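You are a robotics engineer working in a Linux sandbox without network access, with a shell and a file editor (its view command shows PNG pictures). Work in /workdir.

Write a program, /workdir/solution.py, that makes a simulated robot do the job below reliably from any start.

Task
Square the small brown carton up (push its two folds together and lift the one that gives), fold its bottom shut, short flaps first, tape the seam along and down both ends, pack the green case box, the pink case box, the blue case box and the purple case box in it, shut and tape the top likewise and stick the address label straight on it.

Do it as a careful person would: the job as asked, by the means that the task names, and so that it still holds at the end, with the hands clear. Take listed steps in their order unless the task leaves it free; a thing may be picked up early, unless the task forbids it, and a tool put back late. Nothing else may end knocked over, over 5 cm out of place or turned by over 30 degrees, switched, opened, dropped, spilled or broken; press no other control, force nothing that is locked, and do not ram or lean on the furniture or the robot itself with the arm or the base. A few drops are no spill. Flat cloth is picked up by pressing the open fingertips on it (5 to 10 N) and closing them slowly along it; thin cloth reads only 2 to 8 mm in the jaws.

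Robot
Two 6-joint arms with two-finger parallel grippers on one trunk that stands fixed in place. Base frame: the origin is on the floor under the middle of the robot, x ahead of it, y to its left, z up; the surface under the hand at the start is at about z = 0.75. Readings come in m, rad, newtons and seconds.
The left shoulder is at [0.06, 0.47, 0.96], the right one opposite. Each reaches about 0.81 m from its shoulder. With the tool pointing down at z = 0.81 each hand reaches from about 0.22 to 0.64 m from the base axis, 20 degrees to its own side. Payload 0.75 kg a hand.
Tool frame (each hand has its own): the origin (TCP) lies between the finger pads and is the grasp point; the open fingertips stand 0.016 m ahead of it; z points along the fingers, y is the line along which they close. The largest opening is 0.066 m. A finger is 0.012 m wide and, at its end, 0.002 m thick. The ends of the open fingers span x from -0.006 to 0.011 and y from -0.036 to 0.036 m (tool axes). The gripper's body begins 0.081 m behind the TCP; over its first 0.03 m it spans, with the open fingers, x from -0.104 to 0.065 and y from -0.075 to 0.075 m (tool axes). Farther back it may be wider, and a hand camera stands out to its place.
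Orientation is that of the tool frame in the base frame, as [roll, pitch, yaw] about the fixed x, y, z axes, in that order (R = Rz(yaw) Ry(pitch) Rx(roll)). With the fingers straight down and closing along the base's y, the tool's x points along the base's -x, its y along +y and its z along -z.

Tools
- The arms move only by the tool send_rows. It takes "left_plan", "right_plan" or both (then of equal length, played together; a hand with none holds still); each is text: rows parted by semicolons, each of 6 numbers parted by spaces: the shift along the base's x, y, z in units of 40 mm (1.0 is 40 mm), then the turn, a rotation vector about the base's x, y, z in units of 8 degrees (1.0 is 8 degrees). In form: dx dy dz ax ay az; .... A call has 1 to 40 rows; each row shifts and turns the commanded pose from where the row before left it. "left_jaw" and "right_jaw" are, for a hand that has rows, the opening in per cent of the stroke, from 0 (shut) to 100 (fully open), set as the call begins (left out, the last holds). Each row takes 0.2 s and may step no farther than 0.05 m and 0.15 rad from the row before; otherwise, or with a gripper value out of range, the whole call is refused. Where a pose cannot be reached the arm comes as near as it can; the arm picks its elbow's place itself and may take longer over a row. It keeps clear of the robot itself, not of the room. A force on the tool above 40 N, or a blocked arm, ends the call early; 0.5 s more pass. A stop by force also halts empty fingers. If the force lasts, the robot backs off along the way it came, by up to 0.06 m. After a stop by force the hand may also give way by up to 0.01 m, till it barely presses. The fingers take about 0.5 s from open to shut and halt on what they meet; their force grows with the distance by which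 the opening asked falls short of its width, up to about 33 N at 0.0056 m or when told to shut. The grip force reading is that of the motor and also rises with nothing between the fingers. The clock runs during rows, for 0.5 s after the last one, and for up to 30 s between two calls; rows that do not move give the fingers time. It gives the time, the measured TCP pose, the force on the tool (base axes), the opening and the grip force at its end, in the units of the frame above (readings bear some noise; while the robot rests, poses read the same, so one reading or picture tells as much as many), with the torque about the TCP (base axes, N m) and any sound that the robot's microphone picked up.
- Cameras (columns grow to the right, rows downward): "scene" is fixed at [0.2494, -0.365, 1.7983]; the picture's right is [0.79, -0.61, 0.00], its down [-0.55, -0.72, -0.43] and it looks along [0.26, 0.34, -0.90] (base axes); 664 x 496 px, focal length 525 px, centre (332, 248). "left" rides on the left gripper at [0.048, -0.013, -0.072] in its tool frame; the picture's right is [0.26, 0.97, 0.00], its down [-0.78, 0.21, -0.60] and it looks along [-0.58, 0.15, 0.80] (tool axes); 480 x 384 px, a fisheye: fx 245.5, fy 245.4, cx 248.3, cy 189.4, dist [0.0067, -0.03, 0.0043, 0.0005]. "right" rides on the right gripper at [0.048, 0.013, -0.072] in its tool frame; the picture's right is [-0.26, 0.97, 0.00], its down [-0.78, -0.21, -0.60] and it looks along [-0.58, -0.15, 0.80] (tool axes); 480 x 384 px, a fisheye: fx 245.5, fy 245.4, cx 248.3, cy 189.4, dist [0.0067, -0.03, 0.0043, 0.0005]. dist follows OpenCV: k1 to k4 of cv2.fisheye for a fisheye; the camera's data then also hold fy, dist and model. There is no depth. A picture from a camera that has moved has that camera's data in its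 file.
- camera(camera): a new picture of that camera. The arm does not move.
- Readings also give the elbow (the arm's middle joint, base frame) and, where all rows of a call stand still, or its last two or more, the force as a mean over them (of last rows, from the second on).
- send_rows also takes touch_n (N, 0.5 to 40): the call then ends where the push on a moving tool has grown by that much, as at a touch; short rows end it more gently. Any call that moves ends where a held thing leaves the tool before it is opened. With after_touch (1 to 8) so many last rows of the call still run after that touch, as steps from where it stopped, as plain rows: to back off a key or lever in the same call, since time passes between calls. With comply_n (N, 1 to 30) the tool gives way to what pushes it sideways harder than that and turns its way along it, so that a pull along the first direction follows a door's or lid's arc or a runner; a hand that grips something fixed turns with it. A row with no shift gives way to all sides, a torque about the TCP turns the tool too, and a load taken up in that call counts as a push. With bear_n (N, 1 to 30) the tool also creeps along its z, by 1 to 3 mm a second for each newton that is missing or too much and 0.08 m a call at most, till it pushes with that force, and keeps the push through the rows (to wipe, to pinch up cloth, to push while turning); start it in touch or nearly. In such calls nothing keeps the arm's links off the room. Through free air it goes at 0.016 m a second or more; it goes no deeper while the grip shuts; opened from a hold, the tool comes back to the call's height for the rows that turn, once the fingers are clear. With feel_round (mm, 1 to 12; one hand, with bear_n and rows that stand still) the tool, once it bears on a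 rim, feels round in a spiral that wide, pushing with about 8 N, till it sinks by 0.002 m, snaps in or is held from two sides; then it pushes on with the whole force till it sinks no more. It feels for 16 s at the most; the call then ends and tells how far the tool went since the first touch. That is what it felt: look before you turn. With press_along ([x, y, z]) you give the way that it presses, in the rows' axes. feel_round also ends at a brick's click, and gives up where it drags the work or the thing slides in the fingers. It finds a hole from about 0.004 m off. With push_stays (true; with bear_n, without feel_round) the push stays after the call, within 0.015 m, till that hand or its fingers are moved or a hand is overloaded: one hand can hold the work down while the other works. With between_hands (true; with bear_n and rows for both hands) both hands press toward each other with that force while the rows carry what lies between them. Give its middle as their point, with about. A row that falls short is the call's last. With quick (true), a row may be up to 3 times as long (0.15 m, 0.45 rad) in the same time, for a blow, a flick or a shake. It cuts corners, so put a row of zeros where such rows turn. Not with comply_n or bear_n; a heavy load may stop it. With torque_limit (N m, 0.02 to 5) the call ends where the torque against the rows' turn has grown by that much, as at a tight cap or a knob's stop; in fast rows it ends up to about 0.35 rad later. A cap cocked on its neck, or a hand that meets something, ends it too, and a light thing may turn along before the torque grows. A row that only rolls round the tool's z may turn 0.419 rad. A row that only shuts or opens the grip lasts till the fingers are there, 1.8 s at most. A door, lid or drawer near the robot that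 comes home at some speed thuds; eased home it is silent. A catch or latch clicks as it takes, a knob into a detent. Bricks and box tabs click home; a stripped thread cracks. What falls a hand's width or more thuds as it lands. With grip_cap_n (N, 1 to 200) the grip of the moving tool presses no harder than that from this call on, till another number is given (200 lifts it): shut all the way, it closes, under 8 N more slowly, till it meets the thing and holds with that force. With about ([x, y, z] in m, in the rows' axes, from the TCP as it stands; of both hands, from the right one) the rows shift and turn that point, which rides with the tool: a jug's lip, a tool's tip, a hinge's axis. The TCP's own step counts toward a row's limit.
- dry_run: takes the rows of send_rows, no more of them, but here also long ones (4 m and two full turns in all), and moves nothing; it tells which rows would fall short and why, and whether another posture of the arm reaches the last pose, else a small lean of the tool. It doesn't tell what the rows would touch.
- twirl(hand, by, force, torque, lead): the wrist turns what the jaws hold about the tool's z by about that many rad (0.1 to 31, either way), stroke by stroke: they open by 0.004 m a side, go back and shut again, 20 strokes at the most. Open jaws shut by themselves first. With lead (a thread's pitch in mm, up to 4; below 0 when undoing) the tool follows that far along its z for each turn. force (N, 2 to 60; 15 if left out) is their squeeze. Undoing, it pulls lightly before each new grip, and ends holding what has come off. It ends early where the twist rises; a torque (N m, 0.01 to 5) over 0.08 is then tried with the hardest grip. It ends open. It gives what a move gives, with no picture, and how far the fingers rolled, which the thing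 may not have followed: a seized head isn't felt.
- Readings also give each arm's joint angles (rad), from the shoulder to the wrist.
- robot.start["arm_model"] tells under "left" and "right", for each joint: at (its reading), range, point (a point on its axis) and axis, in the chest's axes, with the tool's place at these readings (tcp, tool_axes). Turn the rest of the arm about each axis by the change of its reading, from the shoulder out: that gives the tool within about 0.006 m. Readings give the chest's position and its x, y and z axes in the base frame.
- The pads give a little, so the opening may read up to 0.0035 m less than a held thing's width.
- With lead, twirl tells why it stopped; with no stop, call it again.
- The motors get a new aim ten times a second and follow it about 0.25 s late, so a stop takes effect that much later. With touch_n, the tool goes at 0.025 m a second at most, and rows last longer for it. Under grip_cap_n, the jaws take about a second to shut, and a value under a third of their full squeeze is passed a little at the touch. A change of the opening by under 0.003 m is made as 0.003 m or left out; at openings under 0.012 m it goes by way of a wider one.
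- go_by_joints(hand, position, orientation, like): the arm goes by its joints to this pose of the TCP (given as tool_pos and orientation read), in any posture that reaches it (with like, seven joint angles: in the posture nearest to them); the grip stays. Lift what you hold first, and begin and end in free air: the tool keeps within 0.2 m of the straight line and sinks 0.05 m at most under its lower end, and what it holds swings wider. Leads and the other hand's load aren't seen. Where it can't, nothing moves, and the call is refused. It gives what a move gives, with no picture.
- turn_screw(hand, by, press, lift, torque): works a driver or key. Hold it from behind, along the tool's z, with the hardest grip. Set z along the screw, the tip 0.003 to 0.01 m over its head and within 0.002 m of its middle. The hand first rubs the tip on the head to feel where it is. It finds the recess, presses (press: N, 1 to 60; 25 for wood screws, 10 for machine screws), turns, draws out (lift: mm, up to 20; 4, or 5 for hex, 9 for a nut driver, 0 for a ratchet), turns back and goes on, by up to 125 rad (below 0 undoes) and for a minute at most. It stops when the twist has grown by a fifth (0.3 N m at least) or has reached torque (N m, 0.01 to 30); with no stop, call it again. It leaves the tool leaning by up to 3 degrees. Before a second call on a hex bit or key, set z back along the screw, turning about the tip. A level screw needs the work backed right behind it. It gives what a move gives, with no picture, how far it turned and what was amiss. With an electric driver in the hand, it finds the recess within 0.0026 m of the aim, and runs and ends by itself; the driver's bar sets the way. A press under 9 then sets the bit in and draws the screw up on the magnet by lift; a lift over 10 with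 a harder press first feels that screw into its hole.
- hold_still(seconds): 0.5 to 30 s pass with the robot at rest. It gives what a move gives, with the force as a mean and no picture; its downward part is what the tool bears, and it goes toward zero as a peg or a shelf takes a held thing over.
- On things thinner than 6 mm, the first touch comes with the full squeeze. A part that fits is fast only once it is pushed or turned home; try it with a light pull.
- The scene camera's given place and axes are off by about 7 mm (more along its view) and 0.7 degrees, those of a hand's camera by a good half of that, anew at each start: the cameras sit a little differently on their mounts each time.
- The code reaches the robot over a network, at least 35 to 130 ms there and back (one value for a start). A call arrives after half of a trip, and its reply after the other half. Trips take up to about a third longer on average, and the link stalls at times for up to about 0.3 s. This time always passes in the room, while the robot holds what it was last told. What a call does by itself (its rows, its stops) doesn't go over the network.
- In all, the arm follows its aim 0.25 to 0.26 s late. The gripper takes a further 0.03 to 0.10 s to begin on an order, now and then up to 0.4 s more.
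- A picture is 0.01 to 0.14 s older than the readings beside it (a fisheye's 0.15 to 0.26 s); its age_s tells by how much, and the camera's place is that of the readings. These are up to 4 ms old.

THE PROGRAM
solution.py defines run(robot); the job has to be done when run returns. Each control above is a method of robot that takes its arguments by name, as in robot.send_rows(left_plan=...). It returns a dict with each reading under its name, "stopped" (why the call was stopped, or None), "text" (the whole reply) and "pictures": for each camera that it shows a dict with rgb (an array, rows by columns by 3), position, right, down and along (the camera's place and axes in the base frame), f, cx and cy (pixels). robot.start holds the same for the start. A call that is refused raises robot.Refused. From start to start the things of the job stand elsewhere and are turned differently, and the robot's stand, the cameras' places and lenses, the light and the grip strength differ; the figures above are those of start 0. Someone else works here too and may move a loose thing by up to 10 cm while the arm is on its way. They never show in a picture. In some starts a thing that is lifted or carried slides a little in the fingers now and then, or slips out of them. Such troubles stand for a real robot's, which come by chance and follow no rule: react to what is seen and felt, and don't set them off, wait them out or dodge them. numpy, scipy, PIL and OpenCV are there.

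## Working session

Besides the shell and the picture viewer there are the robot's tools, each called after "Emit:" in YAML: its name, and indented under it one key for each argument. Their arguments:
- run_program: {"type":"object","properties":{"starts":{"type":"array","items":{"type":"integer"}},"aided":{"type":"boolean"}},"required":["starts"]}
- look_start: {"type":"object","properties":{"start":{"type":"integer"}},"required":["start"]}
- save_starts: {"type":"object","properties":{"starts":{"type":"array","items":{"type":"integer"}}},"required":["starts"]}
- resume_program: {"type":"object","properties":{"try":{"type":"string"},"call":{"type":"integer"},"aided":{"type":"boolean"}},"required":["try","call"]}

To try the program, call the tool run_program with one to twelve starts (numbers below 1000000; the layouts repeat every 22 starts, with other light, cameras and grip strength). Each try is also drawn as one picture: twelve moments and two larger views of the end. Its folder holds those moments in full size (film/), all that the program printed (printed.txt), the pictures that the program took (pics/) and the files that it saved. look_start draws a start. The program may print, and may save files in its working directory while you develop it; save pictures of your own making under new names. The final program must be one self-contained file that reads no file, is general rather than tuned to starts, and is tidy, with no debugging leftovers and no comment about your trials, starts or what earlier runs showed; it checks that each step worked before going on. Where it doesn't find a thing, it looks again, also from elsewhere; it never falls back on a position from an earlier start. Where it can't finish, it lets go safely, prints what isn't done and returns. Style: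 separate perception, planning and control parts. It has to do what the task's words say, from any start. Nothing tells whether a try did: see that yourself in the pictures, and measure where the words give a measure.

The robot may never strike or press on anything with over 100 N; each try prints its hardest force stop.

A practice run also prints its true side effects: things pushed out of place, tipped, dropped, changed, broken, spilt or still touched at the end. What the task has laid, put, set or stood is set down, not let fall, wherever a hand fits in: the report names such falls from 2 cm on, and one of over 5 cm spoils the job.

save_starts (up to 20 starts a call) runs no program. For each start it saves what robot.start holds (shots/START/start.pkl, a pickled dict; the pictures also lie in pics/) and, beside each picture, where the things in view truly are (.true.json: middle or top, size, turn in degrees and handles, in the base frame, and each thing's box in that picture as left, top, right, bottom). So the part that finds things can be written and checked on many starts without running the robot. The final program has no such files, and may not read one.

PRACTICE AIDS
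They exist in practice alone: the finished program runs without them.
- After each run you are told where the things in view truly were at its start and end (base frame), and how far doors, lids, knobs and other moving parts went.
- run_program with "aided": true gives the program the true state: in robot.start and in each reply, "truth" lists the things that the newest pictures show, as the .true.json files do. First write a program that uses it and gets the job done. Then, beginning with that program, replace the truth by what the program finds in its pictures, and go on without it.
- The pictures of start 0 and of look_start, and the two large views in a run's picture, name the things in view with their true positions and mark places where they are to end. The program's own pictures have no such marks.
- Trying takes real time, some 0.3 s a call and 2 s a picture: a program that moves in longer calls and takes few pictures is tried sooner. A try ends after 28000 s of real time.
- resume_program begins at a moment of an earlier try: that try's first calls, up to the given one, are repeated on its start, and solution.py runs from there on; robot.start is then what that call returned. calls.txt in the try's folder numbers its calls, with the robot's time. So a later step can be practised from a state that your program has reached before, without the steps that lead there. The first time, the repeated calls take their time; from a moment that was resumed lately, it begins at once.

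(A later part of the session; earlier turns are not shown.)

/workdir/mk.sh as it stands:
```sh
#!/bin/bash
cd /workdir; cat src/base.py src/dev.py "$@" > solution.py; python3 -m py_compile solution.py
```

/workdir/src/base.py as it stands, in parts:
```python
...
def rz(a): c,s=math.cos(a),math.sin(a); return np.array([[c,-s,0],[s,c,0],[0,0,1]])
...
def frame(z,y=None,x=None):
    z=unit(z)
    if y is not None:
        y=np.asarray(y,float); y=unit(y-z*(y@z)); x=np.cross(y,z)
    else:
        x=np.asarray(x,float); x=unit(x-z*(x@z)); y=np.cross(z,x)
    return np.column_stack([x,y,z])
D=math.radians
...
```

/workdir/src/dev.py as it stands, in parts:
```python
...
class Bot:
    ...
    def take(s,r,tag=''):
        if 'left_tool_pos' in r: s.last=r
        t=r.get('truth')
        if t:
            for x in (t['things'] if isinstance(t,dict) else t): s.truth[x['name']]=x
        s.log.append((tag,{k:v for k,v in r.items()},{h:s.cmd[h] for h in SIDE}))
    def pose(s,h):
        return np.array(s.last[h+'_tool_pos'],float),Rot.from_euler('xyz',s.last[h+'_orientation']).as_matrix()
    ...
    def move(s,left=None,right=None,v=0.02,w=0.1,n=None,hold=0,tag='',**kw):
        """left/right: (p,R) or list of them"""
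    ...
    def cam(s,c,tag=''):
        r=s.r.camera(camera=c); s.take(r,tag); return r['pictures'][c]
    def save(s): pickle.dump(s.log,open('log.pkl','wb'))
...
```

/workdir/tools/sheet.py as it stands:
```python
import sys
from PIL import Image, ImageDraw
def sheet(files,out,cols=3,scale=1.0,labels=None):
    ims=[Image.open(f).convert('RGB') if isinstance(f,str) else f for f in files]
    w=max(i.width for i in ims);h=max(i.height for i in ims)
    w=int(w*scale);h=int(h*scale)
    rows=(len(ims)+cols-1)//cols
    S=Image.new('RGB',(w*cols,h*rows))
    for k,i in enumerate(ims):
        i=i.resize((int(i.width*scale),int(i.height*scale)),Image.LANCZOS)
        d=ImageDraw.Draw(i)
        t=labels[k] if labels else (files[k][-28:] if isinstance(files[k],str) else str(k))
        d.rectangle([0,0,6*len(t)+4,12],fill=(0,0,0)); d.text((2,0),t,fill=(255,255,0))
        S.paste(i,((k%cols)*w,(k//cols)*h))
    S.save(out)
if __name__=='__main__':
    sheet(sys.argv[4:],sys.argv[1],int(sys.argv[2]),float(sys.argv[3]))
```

View /workdir/view/a.png

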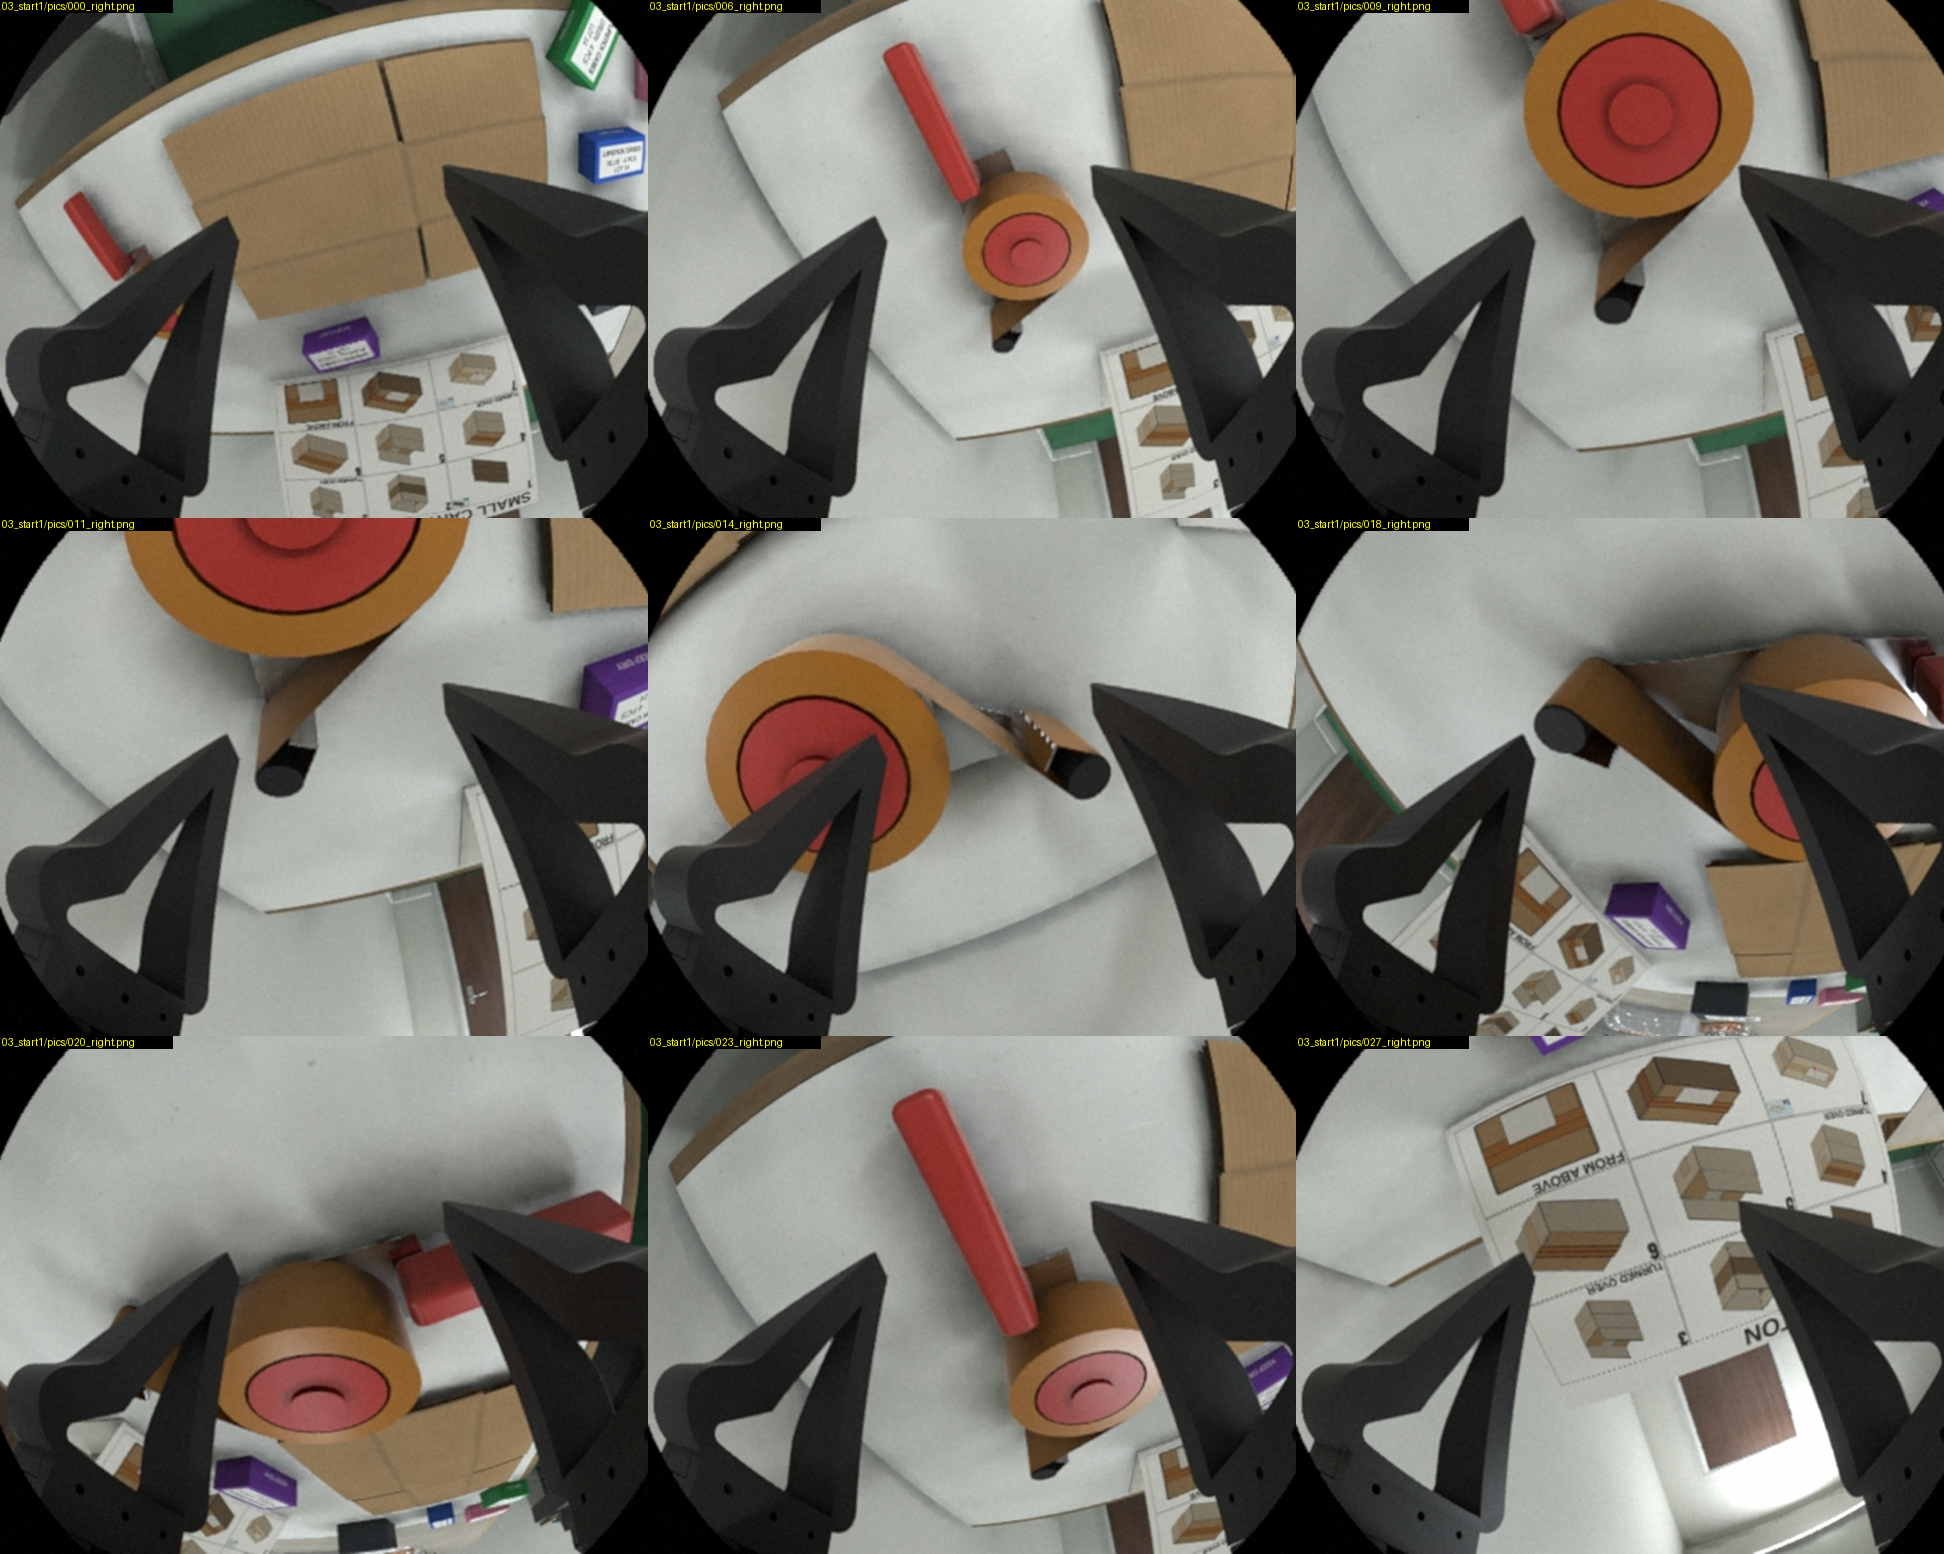

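```bash
cd /workdir; python3 -c "
from PIL import Image
import sys; sys.path.insert(0,'tools')
from sheet import sheet
p='runs/003_start1/pics/'
a=Image.open(p+'014_right.png').crop((200,100,360,230)).resize((800,650),Image.BICUBIC)
b=Image.open(p+'018_right.png').crop((160,80,320,210)).resize((800,650),Image.BICUBIC)
c=Image.open(p+'011_right.png').crop((160,85,320,215)).resize((800,650),Image.BICUBIC)
d=Image.open(p+'027_right.png').rotate(180).crop((0,120,400,384)).resize((800,528),Image.BICUBIC)
import numpy as np
ims=[Image.fromarray((255*(np.asarray(i)/255.)**0.6).astype('uint8')) for i in (a,b,c)]+[d]
sheet(ims,'view/a.png',2,1)
"; python3 - <<'EOF'
import pickle
L=pickle.load(open('/workdir/runs/003_start1/log.pkl','rb'))
seen=set()
for tag,r,c in L:
    for t in r.get('truth',[]):
        if t['name'] not in seen and 'carton' not in t['name']: seen.add(t['name']); print(t)
EOF
```

```text
{'name': 'green case box', 'centre': [0.346, 0.102, 0.769], 'size': [0.1, 0.054, 0.038], 'yaw': -41.0, 'tilt': 0, 'foot_top_z': [0.75, 0.788]}
{'name': 'pink case box', 'centre': [0.376, 0.24, 0.769], 'size': [0.1, 0.054, 0.038], 'yaw': 170.0, 'tilt': 0, 'foot_top_z': [0.75, 0.788]}
{'name': 'blue case box', 'centre': [0.487, 0.139, 0.769], 'size': [0.1, 0.054, 0.038], 'yaw': 90.0, 'tilt': 0, 'foot_top_z': [0.75, 0.788]}
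{'name': 'purple case box', 'centre': [0.692, -0.273, 0.769], 'size': [0.1, 0.054, 0.038], 'yaw': -83.0, 'tilt': 0, 'foot_top_z': [0.75, 0.788]}
{'name': 'address label', 'centre': [0.625, 0.16, 0.825], 'size': [0.076, 0.114, 0.0], 'yaw': -90.0, 'tilt': 0, 'foot_top_z': [0.824, 0.826]}
{'name': 'red tape gun', 'centre': [0.499, -0.503, 0.779], 'size': [0.307, 0.125, 0.058], 'yaw': 5.0, 'tilt': 0, 'foot_top_z': [0.75, 0.808], 'handles': [[0.407, -0.528, 0.779]]}
{'name': 'label feeder', 'centre': [0.651, 0.16, 0.787], 'size': [0.12, 0.118, 0.075], 'yaw': -90.0, 'tilt': 0, 'foot_top_z': [0.75, 0.825]}
{'name': 'leaflet', 'centre': [0.869, -0.22, 0.883], 'size': [0.42, 0.193, 0.265], 'yaw': -90.0, 'tilt': 0, 'foot_top_z': [0.75, 1.015]}
```

View /workdir/view/a.png

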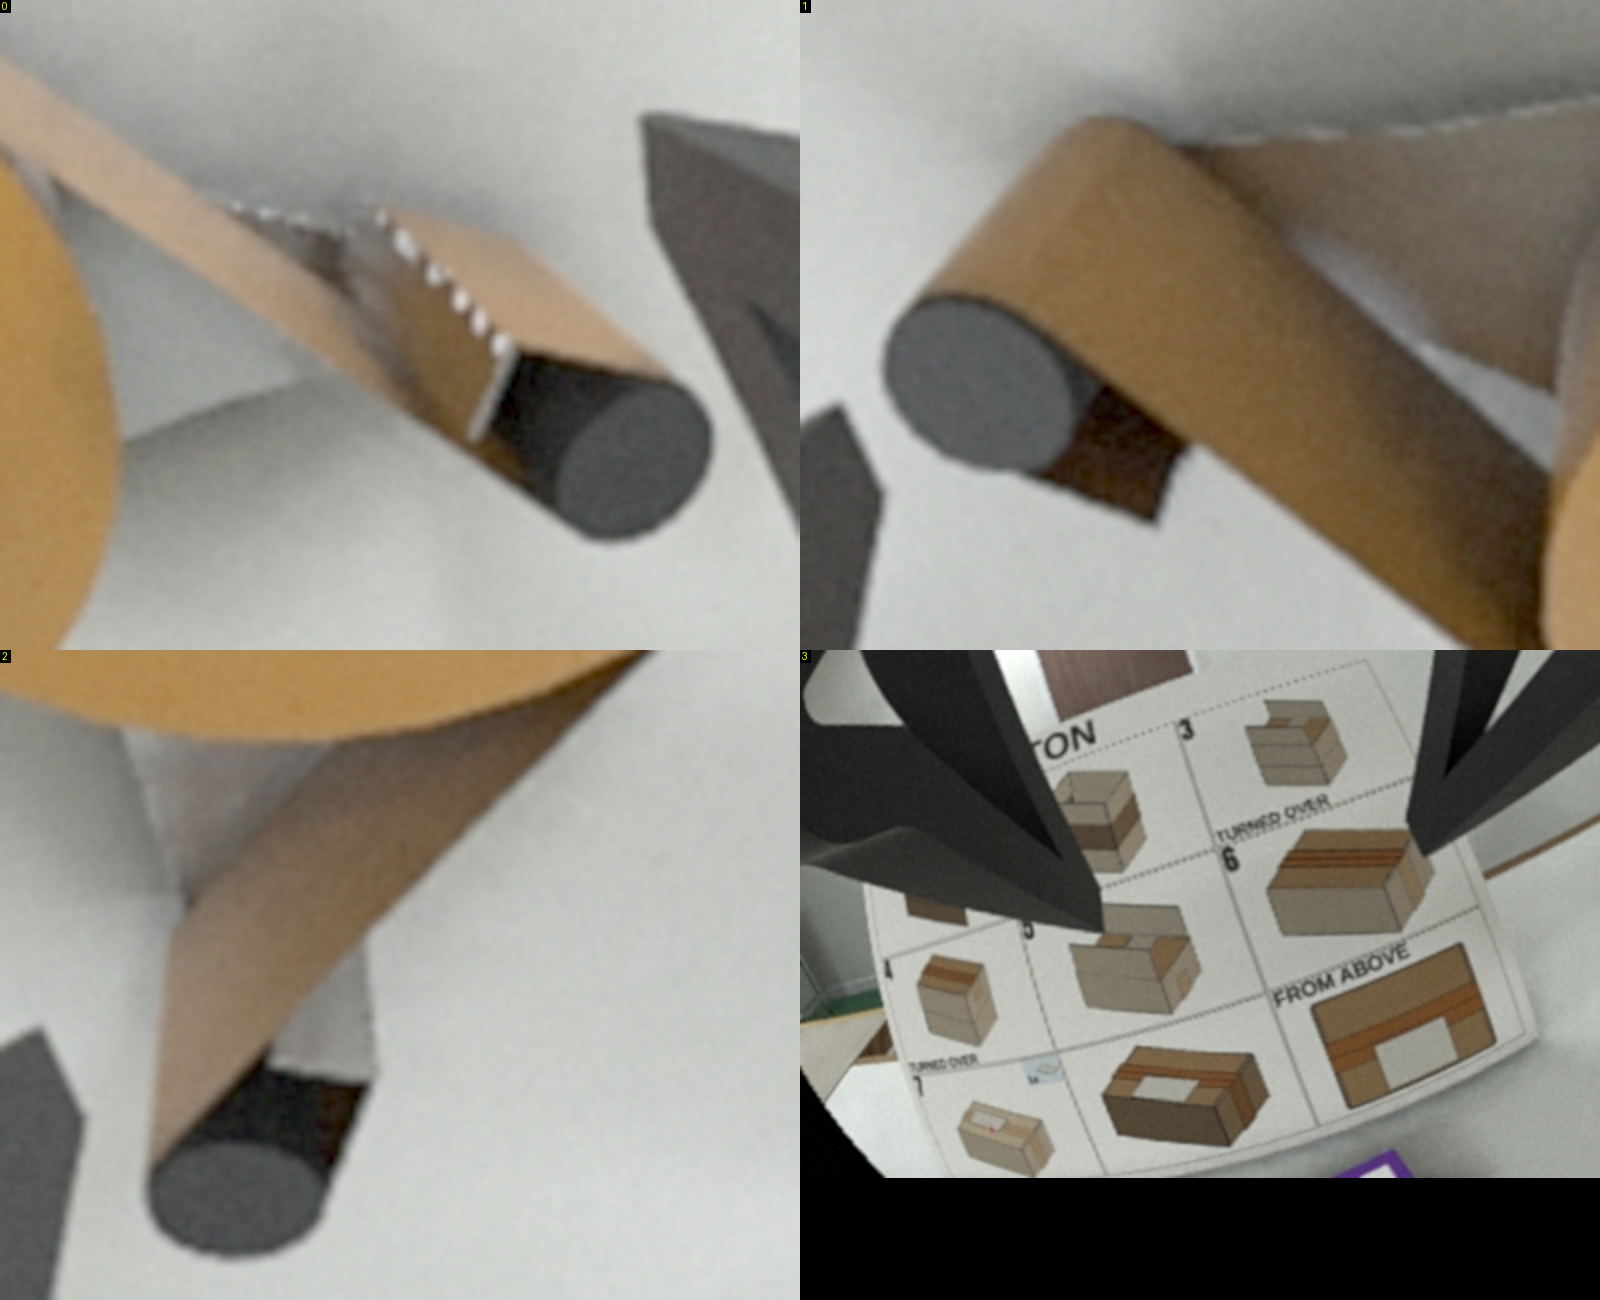

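```bash
cd /workdir; cat > src/cam.py <<'EOF'
class View:
    """A picture with its lens and its pose (R: camera axes as columns, t: place)."""
    def __init__(self,pic):
        self.rgb=np.asarray(pic['rgb']); self.t=np.array(pic['position'],float)
        u,_,vt=np.linalg.svd(np.column_stack([pic['right'],pic['down'],pic['along']])); self.R=u@vt
        self.f=np.array([pic['f'],pic.get('fy',pic['f'])]); self.c=np.array([pic['cx'],pic['cy']])-0.5
        self.k=np.array(pic['dist'],float) if pic.get('model')=='fisheye' else None
    def pixel(self,Pc):
        Pc=np.asarray(Pc,float)
        if self.k is None: return Pc[...,:2]/np.maximum(Pc[...,2:],1e-6)*self.f+self.c
        r=np.maximum(np.hypot(Pc[...,0],Pc[...,1]),1e-9); th=np.minimum(np.arctan2(r,Pc[...,2]),1.7); t2=th*th; k=self.k
        d=th*(1+t2*(k[0]+t2*(k[1]+t2*(k[2]+t2*k[3]))))
        return Pc[...,:2]*(d/r)[...,None]*self.f+self.c
    def project(self,P): return self.pixel((np.asarray(P,float)-self.t)@self.R)
    def ray(self,uv):
        m=(np.asarray(uv,float)-self.c)/self.f
        if self.k is None: d=np.concatenate([m,np.ones_like(m[...,:1])],-1)
        else:
            r=np.maximum(np.hypot(m[...,0],m[...,1]),1e-9); th=r.copy(); k=self.k
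            for _ in range(12):
                t2=th*th; th=np.minimum(r/(1+t2*(k[0]+t2*(k[1]+t2*(k[2]+t2*k[3])))),1.7)
            d=np.concatenate([m*(np.sin(th)/r)[...,None],np.cos(th)[...,None]],-1)
        d=d@self.R.T
        return d/np.linalg.norm(d,axis=-1,keepdims=True)
    def on_level(self,uv,z):
        d=self.ray(uv); return self.t+d*((z-self.t[2])/d[...,2])[...,None]
EOF
cat > tools/T.py <<'EOF'
import sys,json,pickle,glob,os
sys.path.insert(0,'/workdir/tools')
for f in ['base','cam']: exec(open(f'/workdir/src/{f}.py').read())
from PIL import Image
from sheet import sheet
np.set_printoptions(precision=4,suppress=True,linewidth=170)
def loadpic(path):
    d=json.load(open(path[:-4]+'.json')); d['rgb']=np.asarray(Image.open(path).convert('RGB')); return d
def truth(s):
    T={}
    for k in (s%22,s%22+22,s):
      for c in ['scene','left','right']:
        f=f'/workdir/shots/{k}/pics/000_{c}.true.json'
        if os.path.exists(f):
          for t in json.load(open(f))['things']: T[t['name']]=t
    return T
def draw(v,segs,img=None,scale=2,col=(255,0,0)):
    if img is None: img=cv2.resize(v.rgb,None,fx=scale,fy=scale,interpolation=cv2.INTER_CUBIC)
    for a,b in segs:
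        P=np.linspace(a,b,12)
        if (((P-v.t)@v.R)[:,2]<0.005).any(): continue
        uv=(v.project(P)+0.5)*scale-0.5
        cv2.polylines(img,[np.round(uv*8).astype(np.int32)],False,col,1,cv2.LINE_AA,3)
    return img
def boxsegs(c,size,yaw,top=True):
    R=rz(D(yaw)); h=np.array(size)/2
    P=[np.array(c)+R@(h*[a,b,1]) for a,b in [(1,1),(1,-1),(-1,-1),(-1,1)]]
    return [(P[i],P[(i+1)%4]) for i in range(4)]
EOF
cat > /tmp/a.py <<'EOF'
exec(open('/workdir/tools/T.py').read())
for s in range(22,40):
    p=loadpic(f'shots/{s}/pics/000_scene.png'); print(s,np.round(p['position'],2),np.round(p['along'],2),p['f'])
ims=[]
for s,c in [(1,'left'),(1,'right'),(2,'left'),(2,'right')]:
    T=truth(s); v=View(loadpic(f'shots/{s}/pics/000_{c}.png')); segs=[]
    for n,t in T.items():
        if 'case' in n or 'label' in n: segs+=boxsegs(t['centre'],t['size'],t['yaw'])
    a=np.array(T['small brown carton back wall']['pivot']); yaw=T['small brown carton inside']['yaw']
    segs+=boxsegs(a+rz(D(yaw))@[-0.205,0,0],[0.41,0.272,0],yaw)
    ims.append(Image.fromarray(draw(v,segs)))
sheet(ims,'view/a.png',2,1)
EOF
python3 /tmp/a.py
```

```text
22 [0.   0.51 1.55] [ 0.5  -0.56 -0.66] 681.4
23 [0.14 0.12 2.16] [ 0.23 -0.11 -0.97] 603.8
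24 [-0.02  0.1   2.11] [ 0.31 -0.08 -0.95] 653.1
25 [ 0.35 -0.1   1.8 ] [ 0.17  0.13 -0.98] 535.9
26 [-0.03 -0.1   2.13] [ 0.32 -0.08 -0.94] 677.2
27 [0.12 0.26 1.77] [ 0.3  -0.19 -0.94] 410.8
28 [0.32 0.15 1.84] [ 0.15 -0.1  -0.98] 405.6
29 [0.25 0.03 1.84] [ 0.17  0.02 -0.98] 594.6
30 [0.24 0.14 1.85] [ 0.2  -0.07 -0.98] 399.0
31 [0.14 0.38 2.09] [ 0.25 -0.28 -0.93] 636.5
32 [-0.31  0.92  2.17] [ 0.44 -0.52 -0.73] 681.4
33 [ 0.31 -0.03  1.82] [ 0.16  0.   -0.99] 581.6
34 [0.13 0.26 2.18] [ 0.22 -0.15 -0.96] 565.7
35 [ 0.27 -0.02  1.83] [ 0.17 -0.01 -0.99] 517.9
36 [ 0.23 -0.16  1.84] [ 0.26  0.11 -0.96] 536.3
37 [ 0.17 -0.06  1.83] [ 0.27  0.09 -0.96] 559.8
38 [0.16 0.38 1.92] [ 0.23 -0.42 -0.88] 608.1
39 [ 0.21 -0.3   1.87] [ 0.27  0.24 -0.93] 605.7
```

View /workdir/view/a.png

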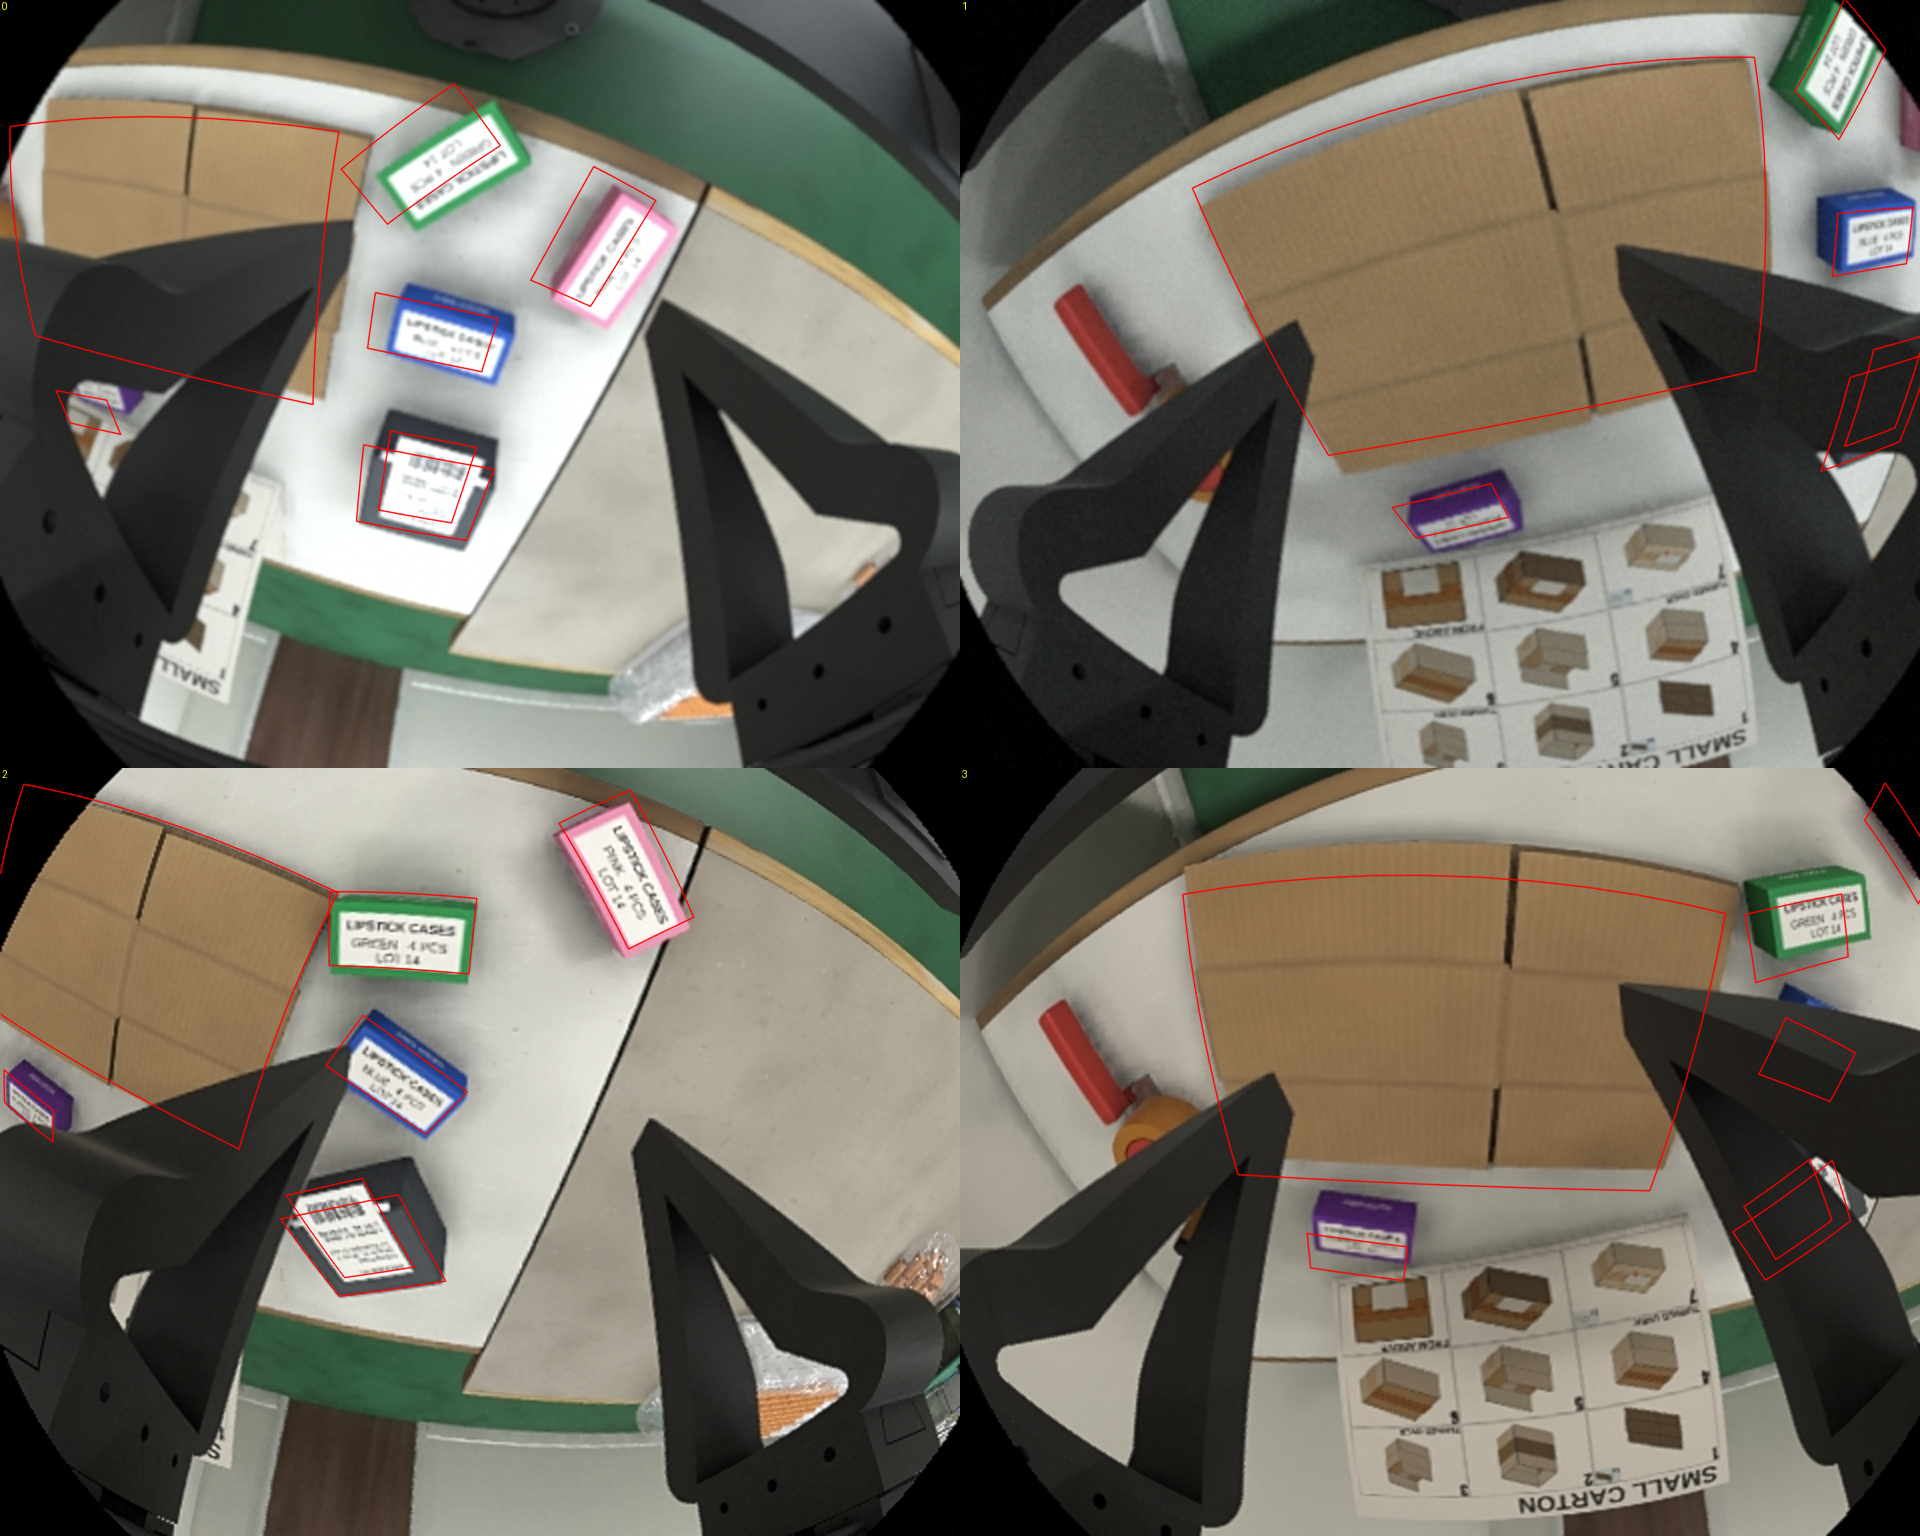

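```bash
cd /workdir; cat >> tools/T.py <<'EOF'
def rectify(v,origin,ex,ey,xr,yr,res=0.0005,grid=0.01):
    xs=np.arange(xr[0],xr[1],res); ys=np.arange(yr[1],yr[0],-res)
    X,Y=np.meshgrid(xs,ys); P=np.array(origin)+X[...,None]*np.array(ex)+Y[...,None]*np.array(ey)
    uv=v.project(P).astype(np.float32); im=cv2.remap(v.rgb,uv[...,0],uv[...,1],cv2.INTER_CUBIC)
    if grid:
        o=im.copy()
        for x in np.arange(math.ceil(xr[0]/grid)*grid,xr[1],grid):
            i=int(round((x-xr[0])/res)); big=round(x/grid)%5==0; cv2.line(o,(i,0),(i,len(ys)),(0,0,255) if big else (0,255,255),1)
            if big: cv2.putText(im,'%d'%round(x*1e3),(i+2,24),0,0.4,(0,0,255));cv2.putText(o,'%d'%round(x*1e3),(i+2,24),0,0.4,(0,0,255))
        for y in np.arange(math.ceil(yr[0]/grid)*grid,yr[1],grid):
            j=int(round((yr[1]-y)/res)); big=round(y/grid)%5==0; cv2.line(o,(0,j),(len(xs),j),(0,0,255) if big else (0,255,255),1)
            if big: cv2.putText(im,'%d'%round(y*1e3),(2,j-2),0,0.4,(0,0,255));cv2.putText(o,'%d'%round(y*1e3),(2,j-2),0,0.4,(0,0,255))
        im=cv2.addWeighted(im,0.75,o,0.25,0)
    return im
EOF
cat > /tmp/a.py <<'EOF'
exec(open('/workdir/tools/T.py').read())
ims=[]
R=rz(D(5))
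for f in ['shots/1/pics/000_scene.png','shots/23/pics/000_scene.png','runs/003_start1/pics/006_right.png','runs/003_start1/pics/023_right.png','runs/003_start1/pics/009_right.png','runs/003_start1/pics/014_right.png']:
    v=View(loadpic(f))
    ims.append(Image.fromarray(rectify(v,[0.499,-0.503,0.805],R[:,0],R[:,1],(-0.19,0.19),(-0.1,0.1),0.0004)))
sheet(ims,'view/a.png',2,1)
EOF
python3 /tmp/a.py
```

```text
(no output)
```

View /workdir/view/a.png

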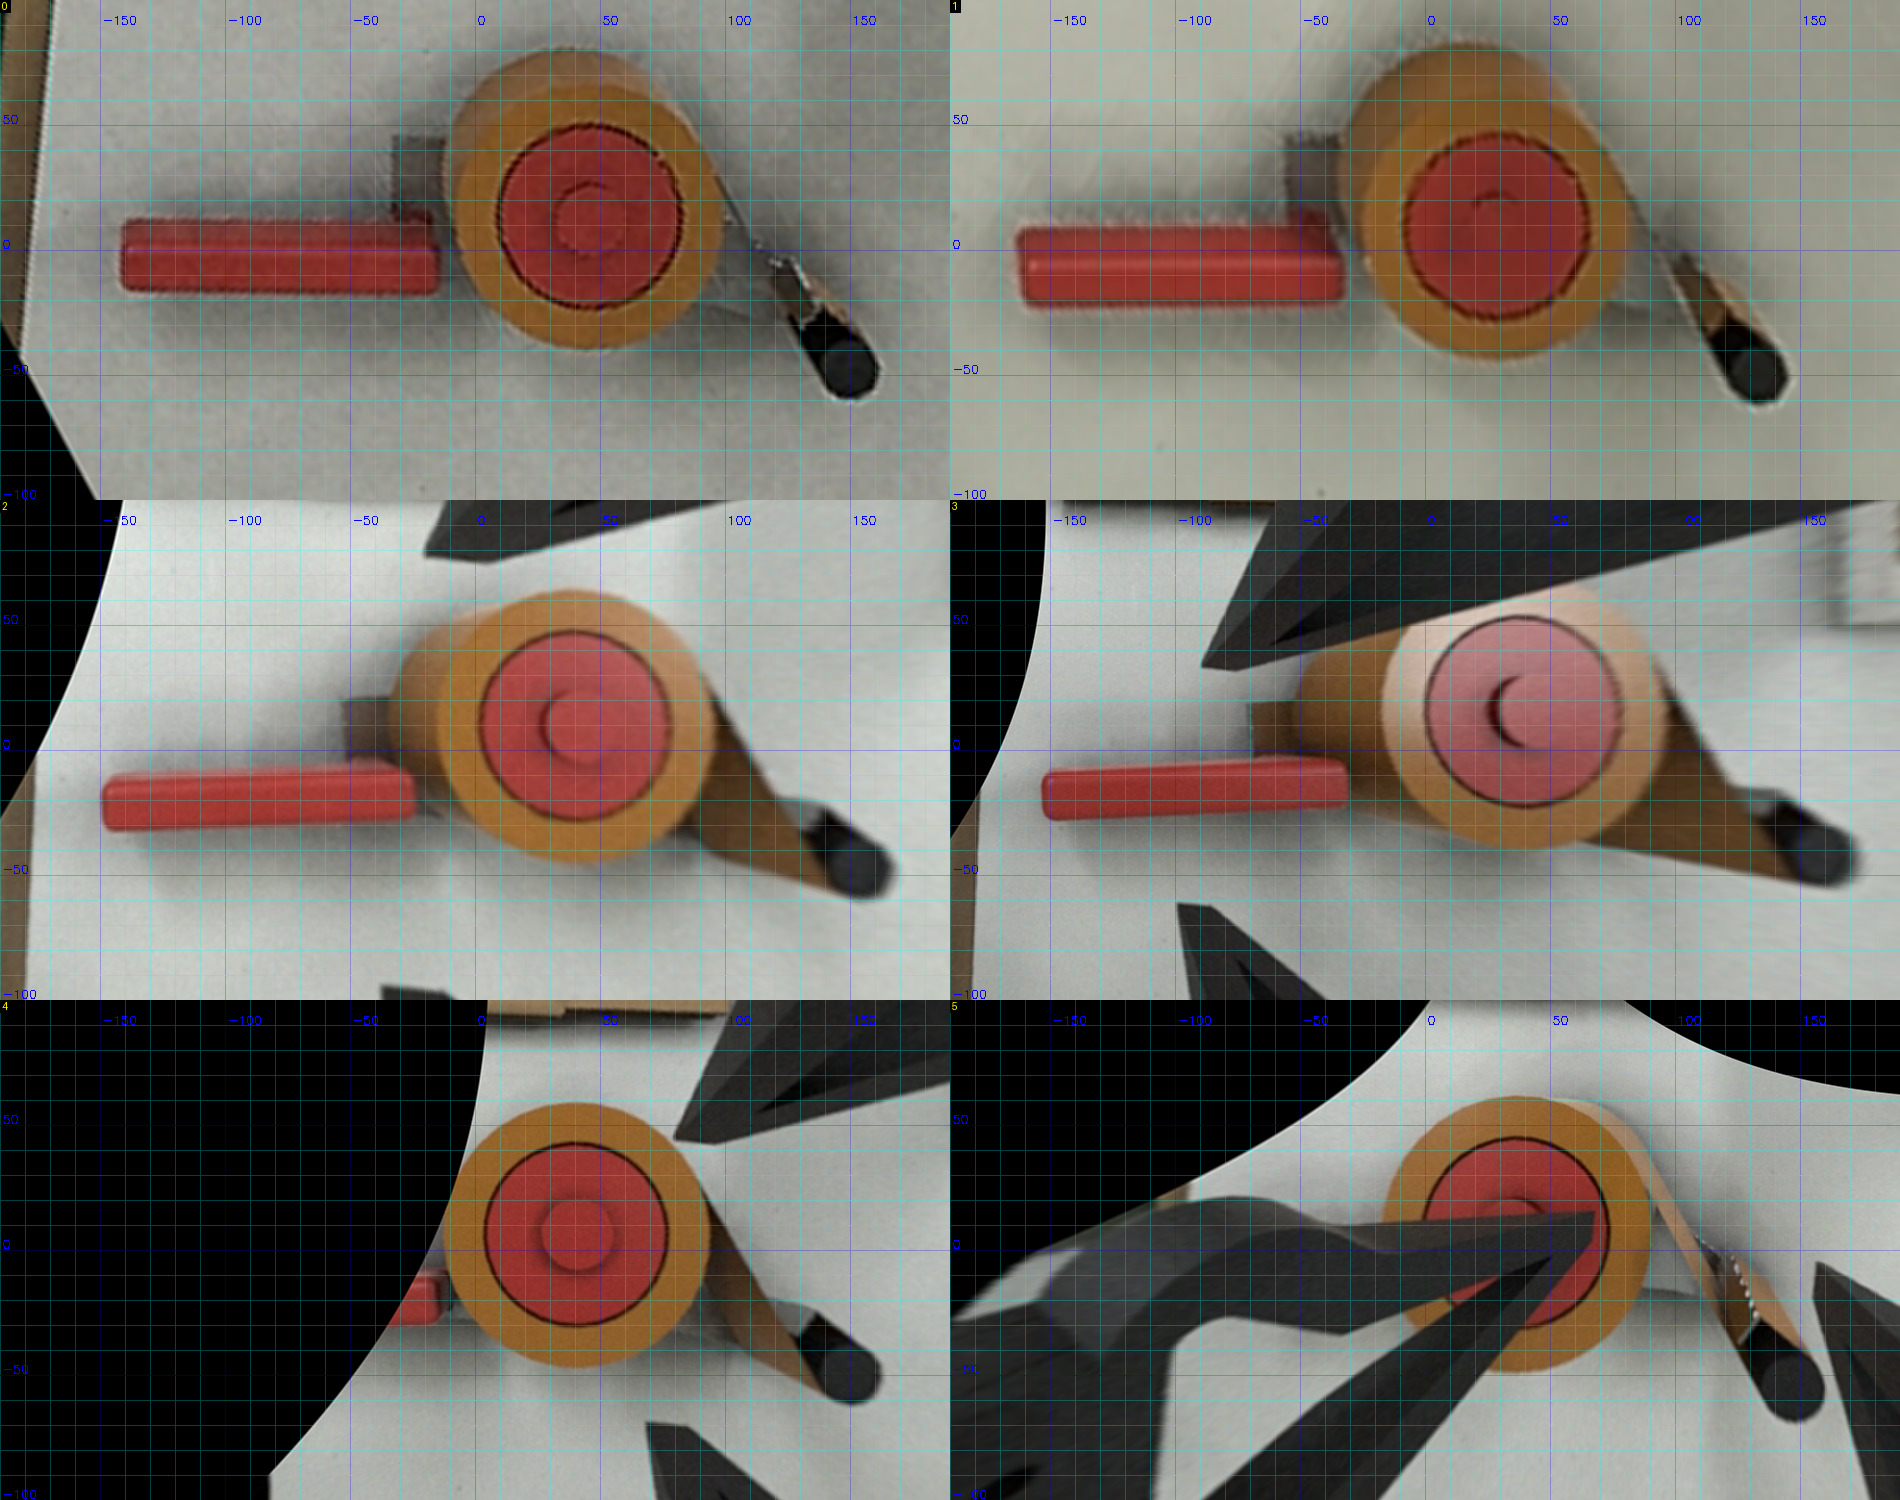

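```bash
cd /workdir; cat >> src/dev.py <<'EOF'
def at(tip,R,off=(0,0,0.016)): return (np.array(tip,float)-R@np.array(off),R)
def settle(b,tag='settle',**t):
    a={}
    for h,(p,R) in t.items():
        m,Rm=b.pose(h); a[h]=(b.cmd[h][0]+(p-m),R@Rm.T@b.cmd[h][1])
    return b.move(tag=tag,**a)
def tr(b,tag='',cam='scene'):
    r=b.r.camera(camera=cam); b.take(r,tag); out=[]
    for t in r.get('truth',[]):
        n=t['name'].replace('small brown carton','C')
        if n=='C': out.append('C %s y%d t%d'%(t['centre'],t['yaw'],t['tilt']))
        elif n=='C inside': out.append('in %s y%d'%(t['top'],t['yaw']))
        elif 'now' in t: out.append('%s %d'%(''.join(w[:2] for w in n.split()[1:3]),t['now']))
        elif 'gun' in n: out.append('gun %s y%d t%d'%(t['centre'],t['yaw'],t['tilt']))
    print('  TRUTH',tag,'; '.join(sorted(out)))
EOF
cat > exp/e2.py <<'EOF'
def run(robot):
    b=Bot(robot)
    x=0.48; yl=0.035; yr=-0.375
    RL=frame([0.15,-math.sin(D(35)),-math.cos(D(35))],x=[0,1,0])
    RR=frame([0,math.sin(D(25)),-math.cos(D(25))],y=[0,1,0])
    of=(0,-0.034,0.016)
    b.move(left=at([x,yl+0.02,0.86],RL),right=at([x,yr-0.02,0.86],RR,of),left_jaw=0,tag='above')
    tl=at([x,yl+0.015,0.775],RL); trr=at([x,yr-0.015,0.775],RR,of)
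    b.move(left=tl,right=trr,v=0.01,tag='low'); settle(b,left=tl,right=trr)
    b.cam('left');b.cam('right')
    for i in range(5):
        b.move(left=(b.cmd['left'][0]-[0,0,0.007],None),right=(b.cmd['right'][0]-[0,0,0.007],None),n=2,tag='down')
    tr(b)
    for i in range(4):
        b.move(left=(b.cmd['left'][0]-[0,0.006,0],None),right=(b.cmd['right'][0]+[0,0.006,0],None),n=2,tag='in')
    tr(b); b.cam('right')
    for th in [8,15,25,35,45,55,65]:
        p=[x,-0.205-0.17*math.cos(D(th))+0.008,0.75+0.17*math.sin(D(th))-0.008]
        b.move(right=at(p,RR,of),v=0.008,tag='th%d'%th); tr(b)
    b.cam('left');b.cam('right')
    b.save()
EOF
./mk.sh exp/e2.py
```

```text
(no output)
```

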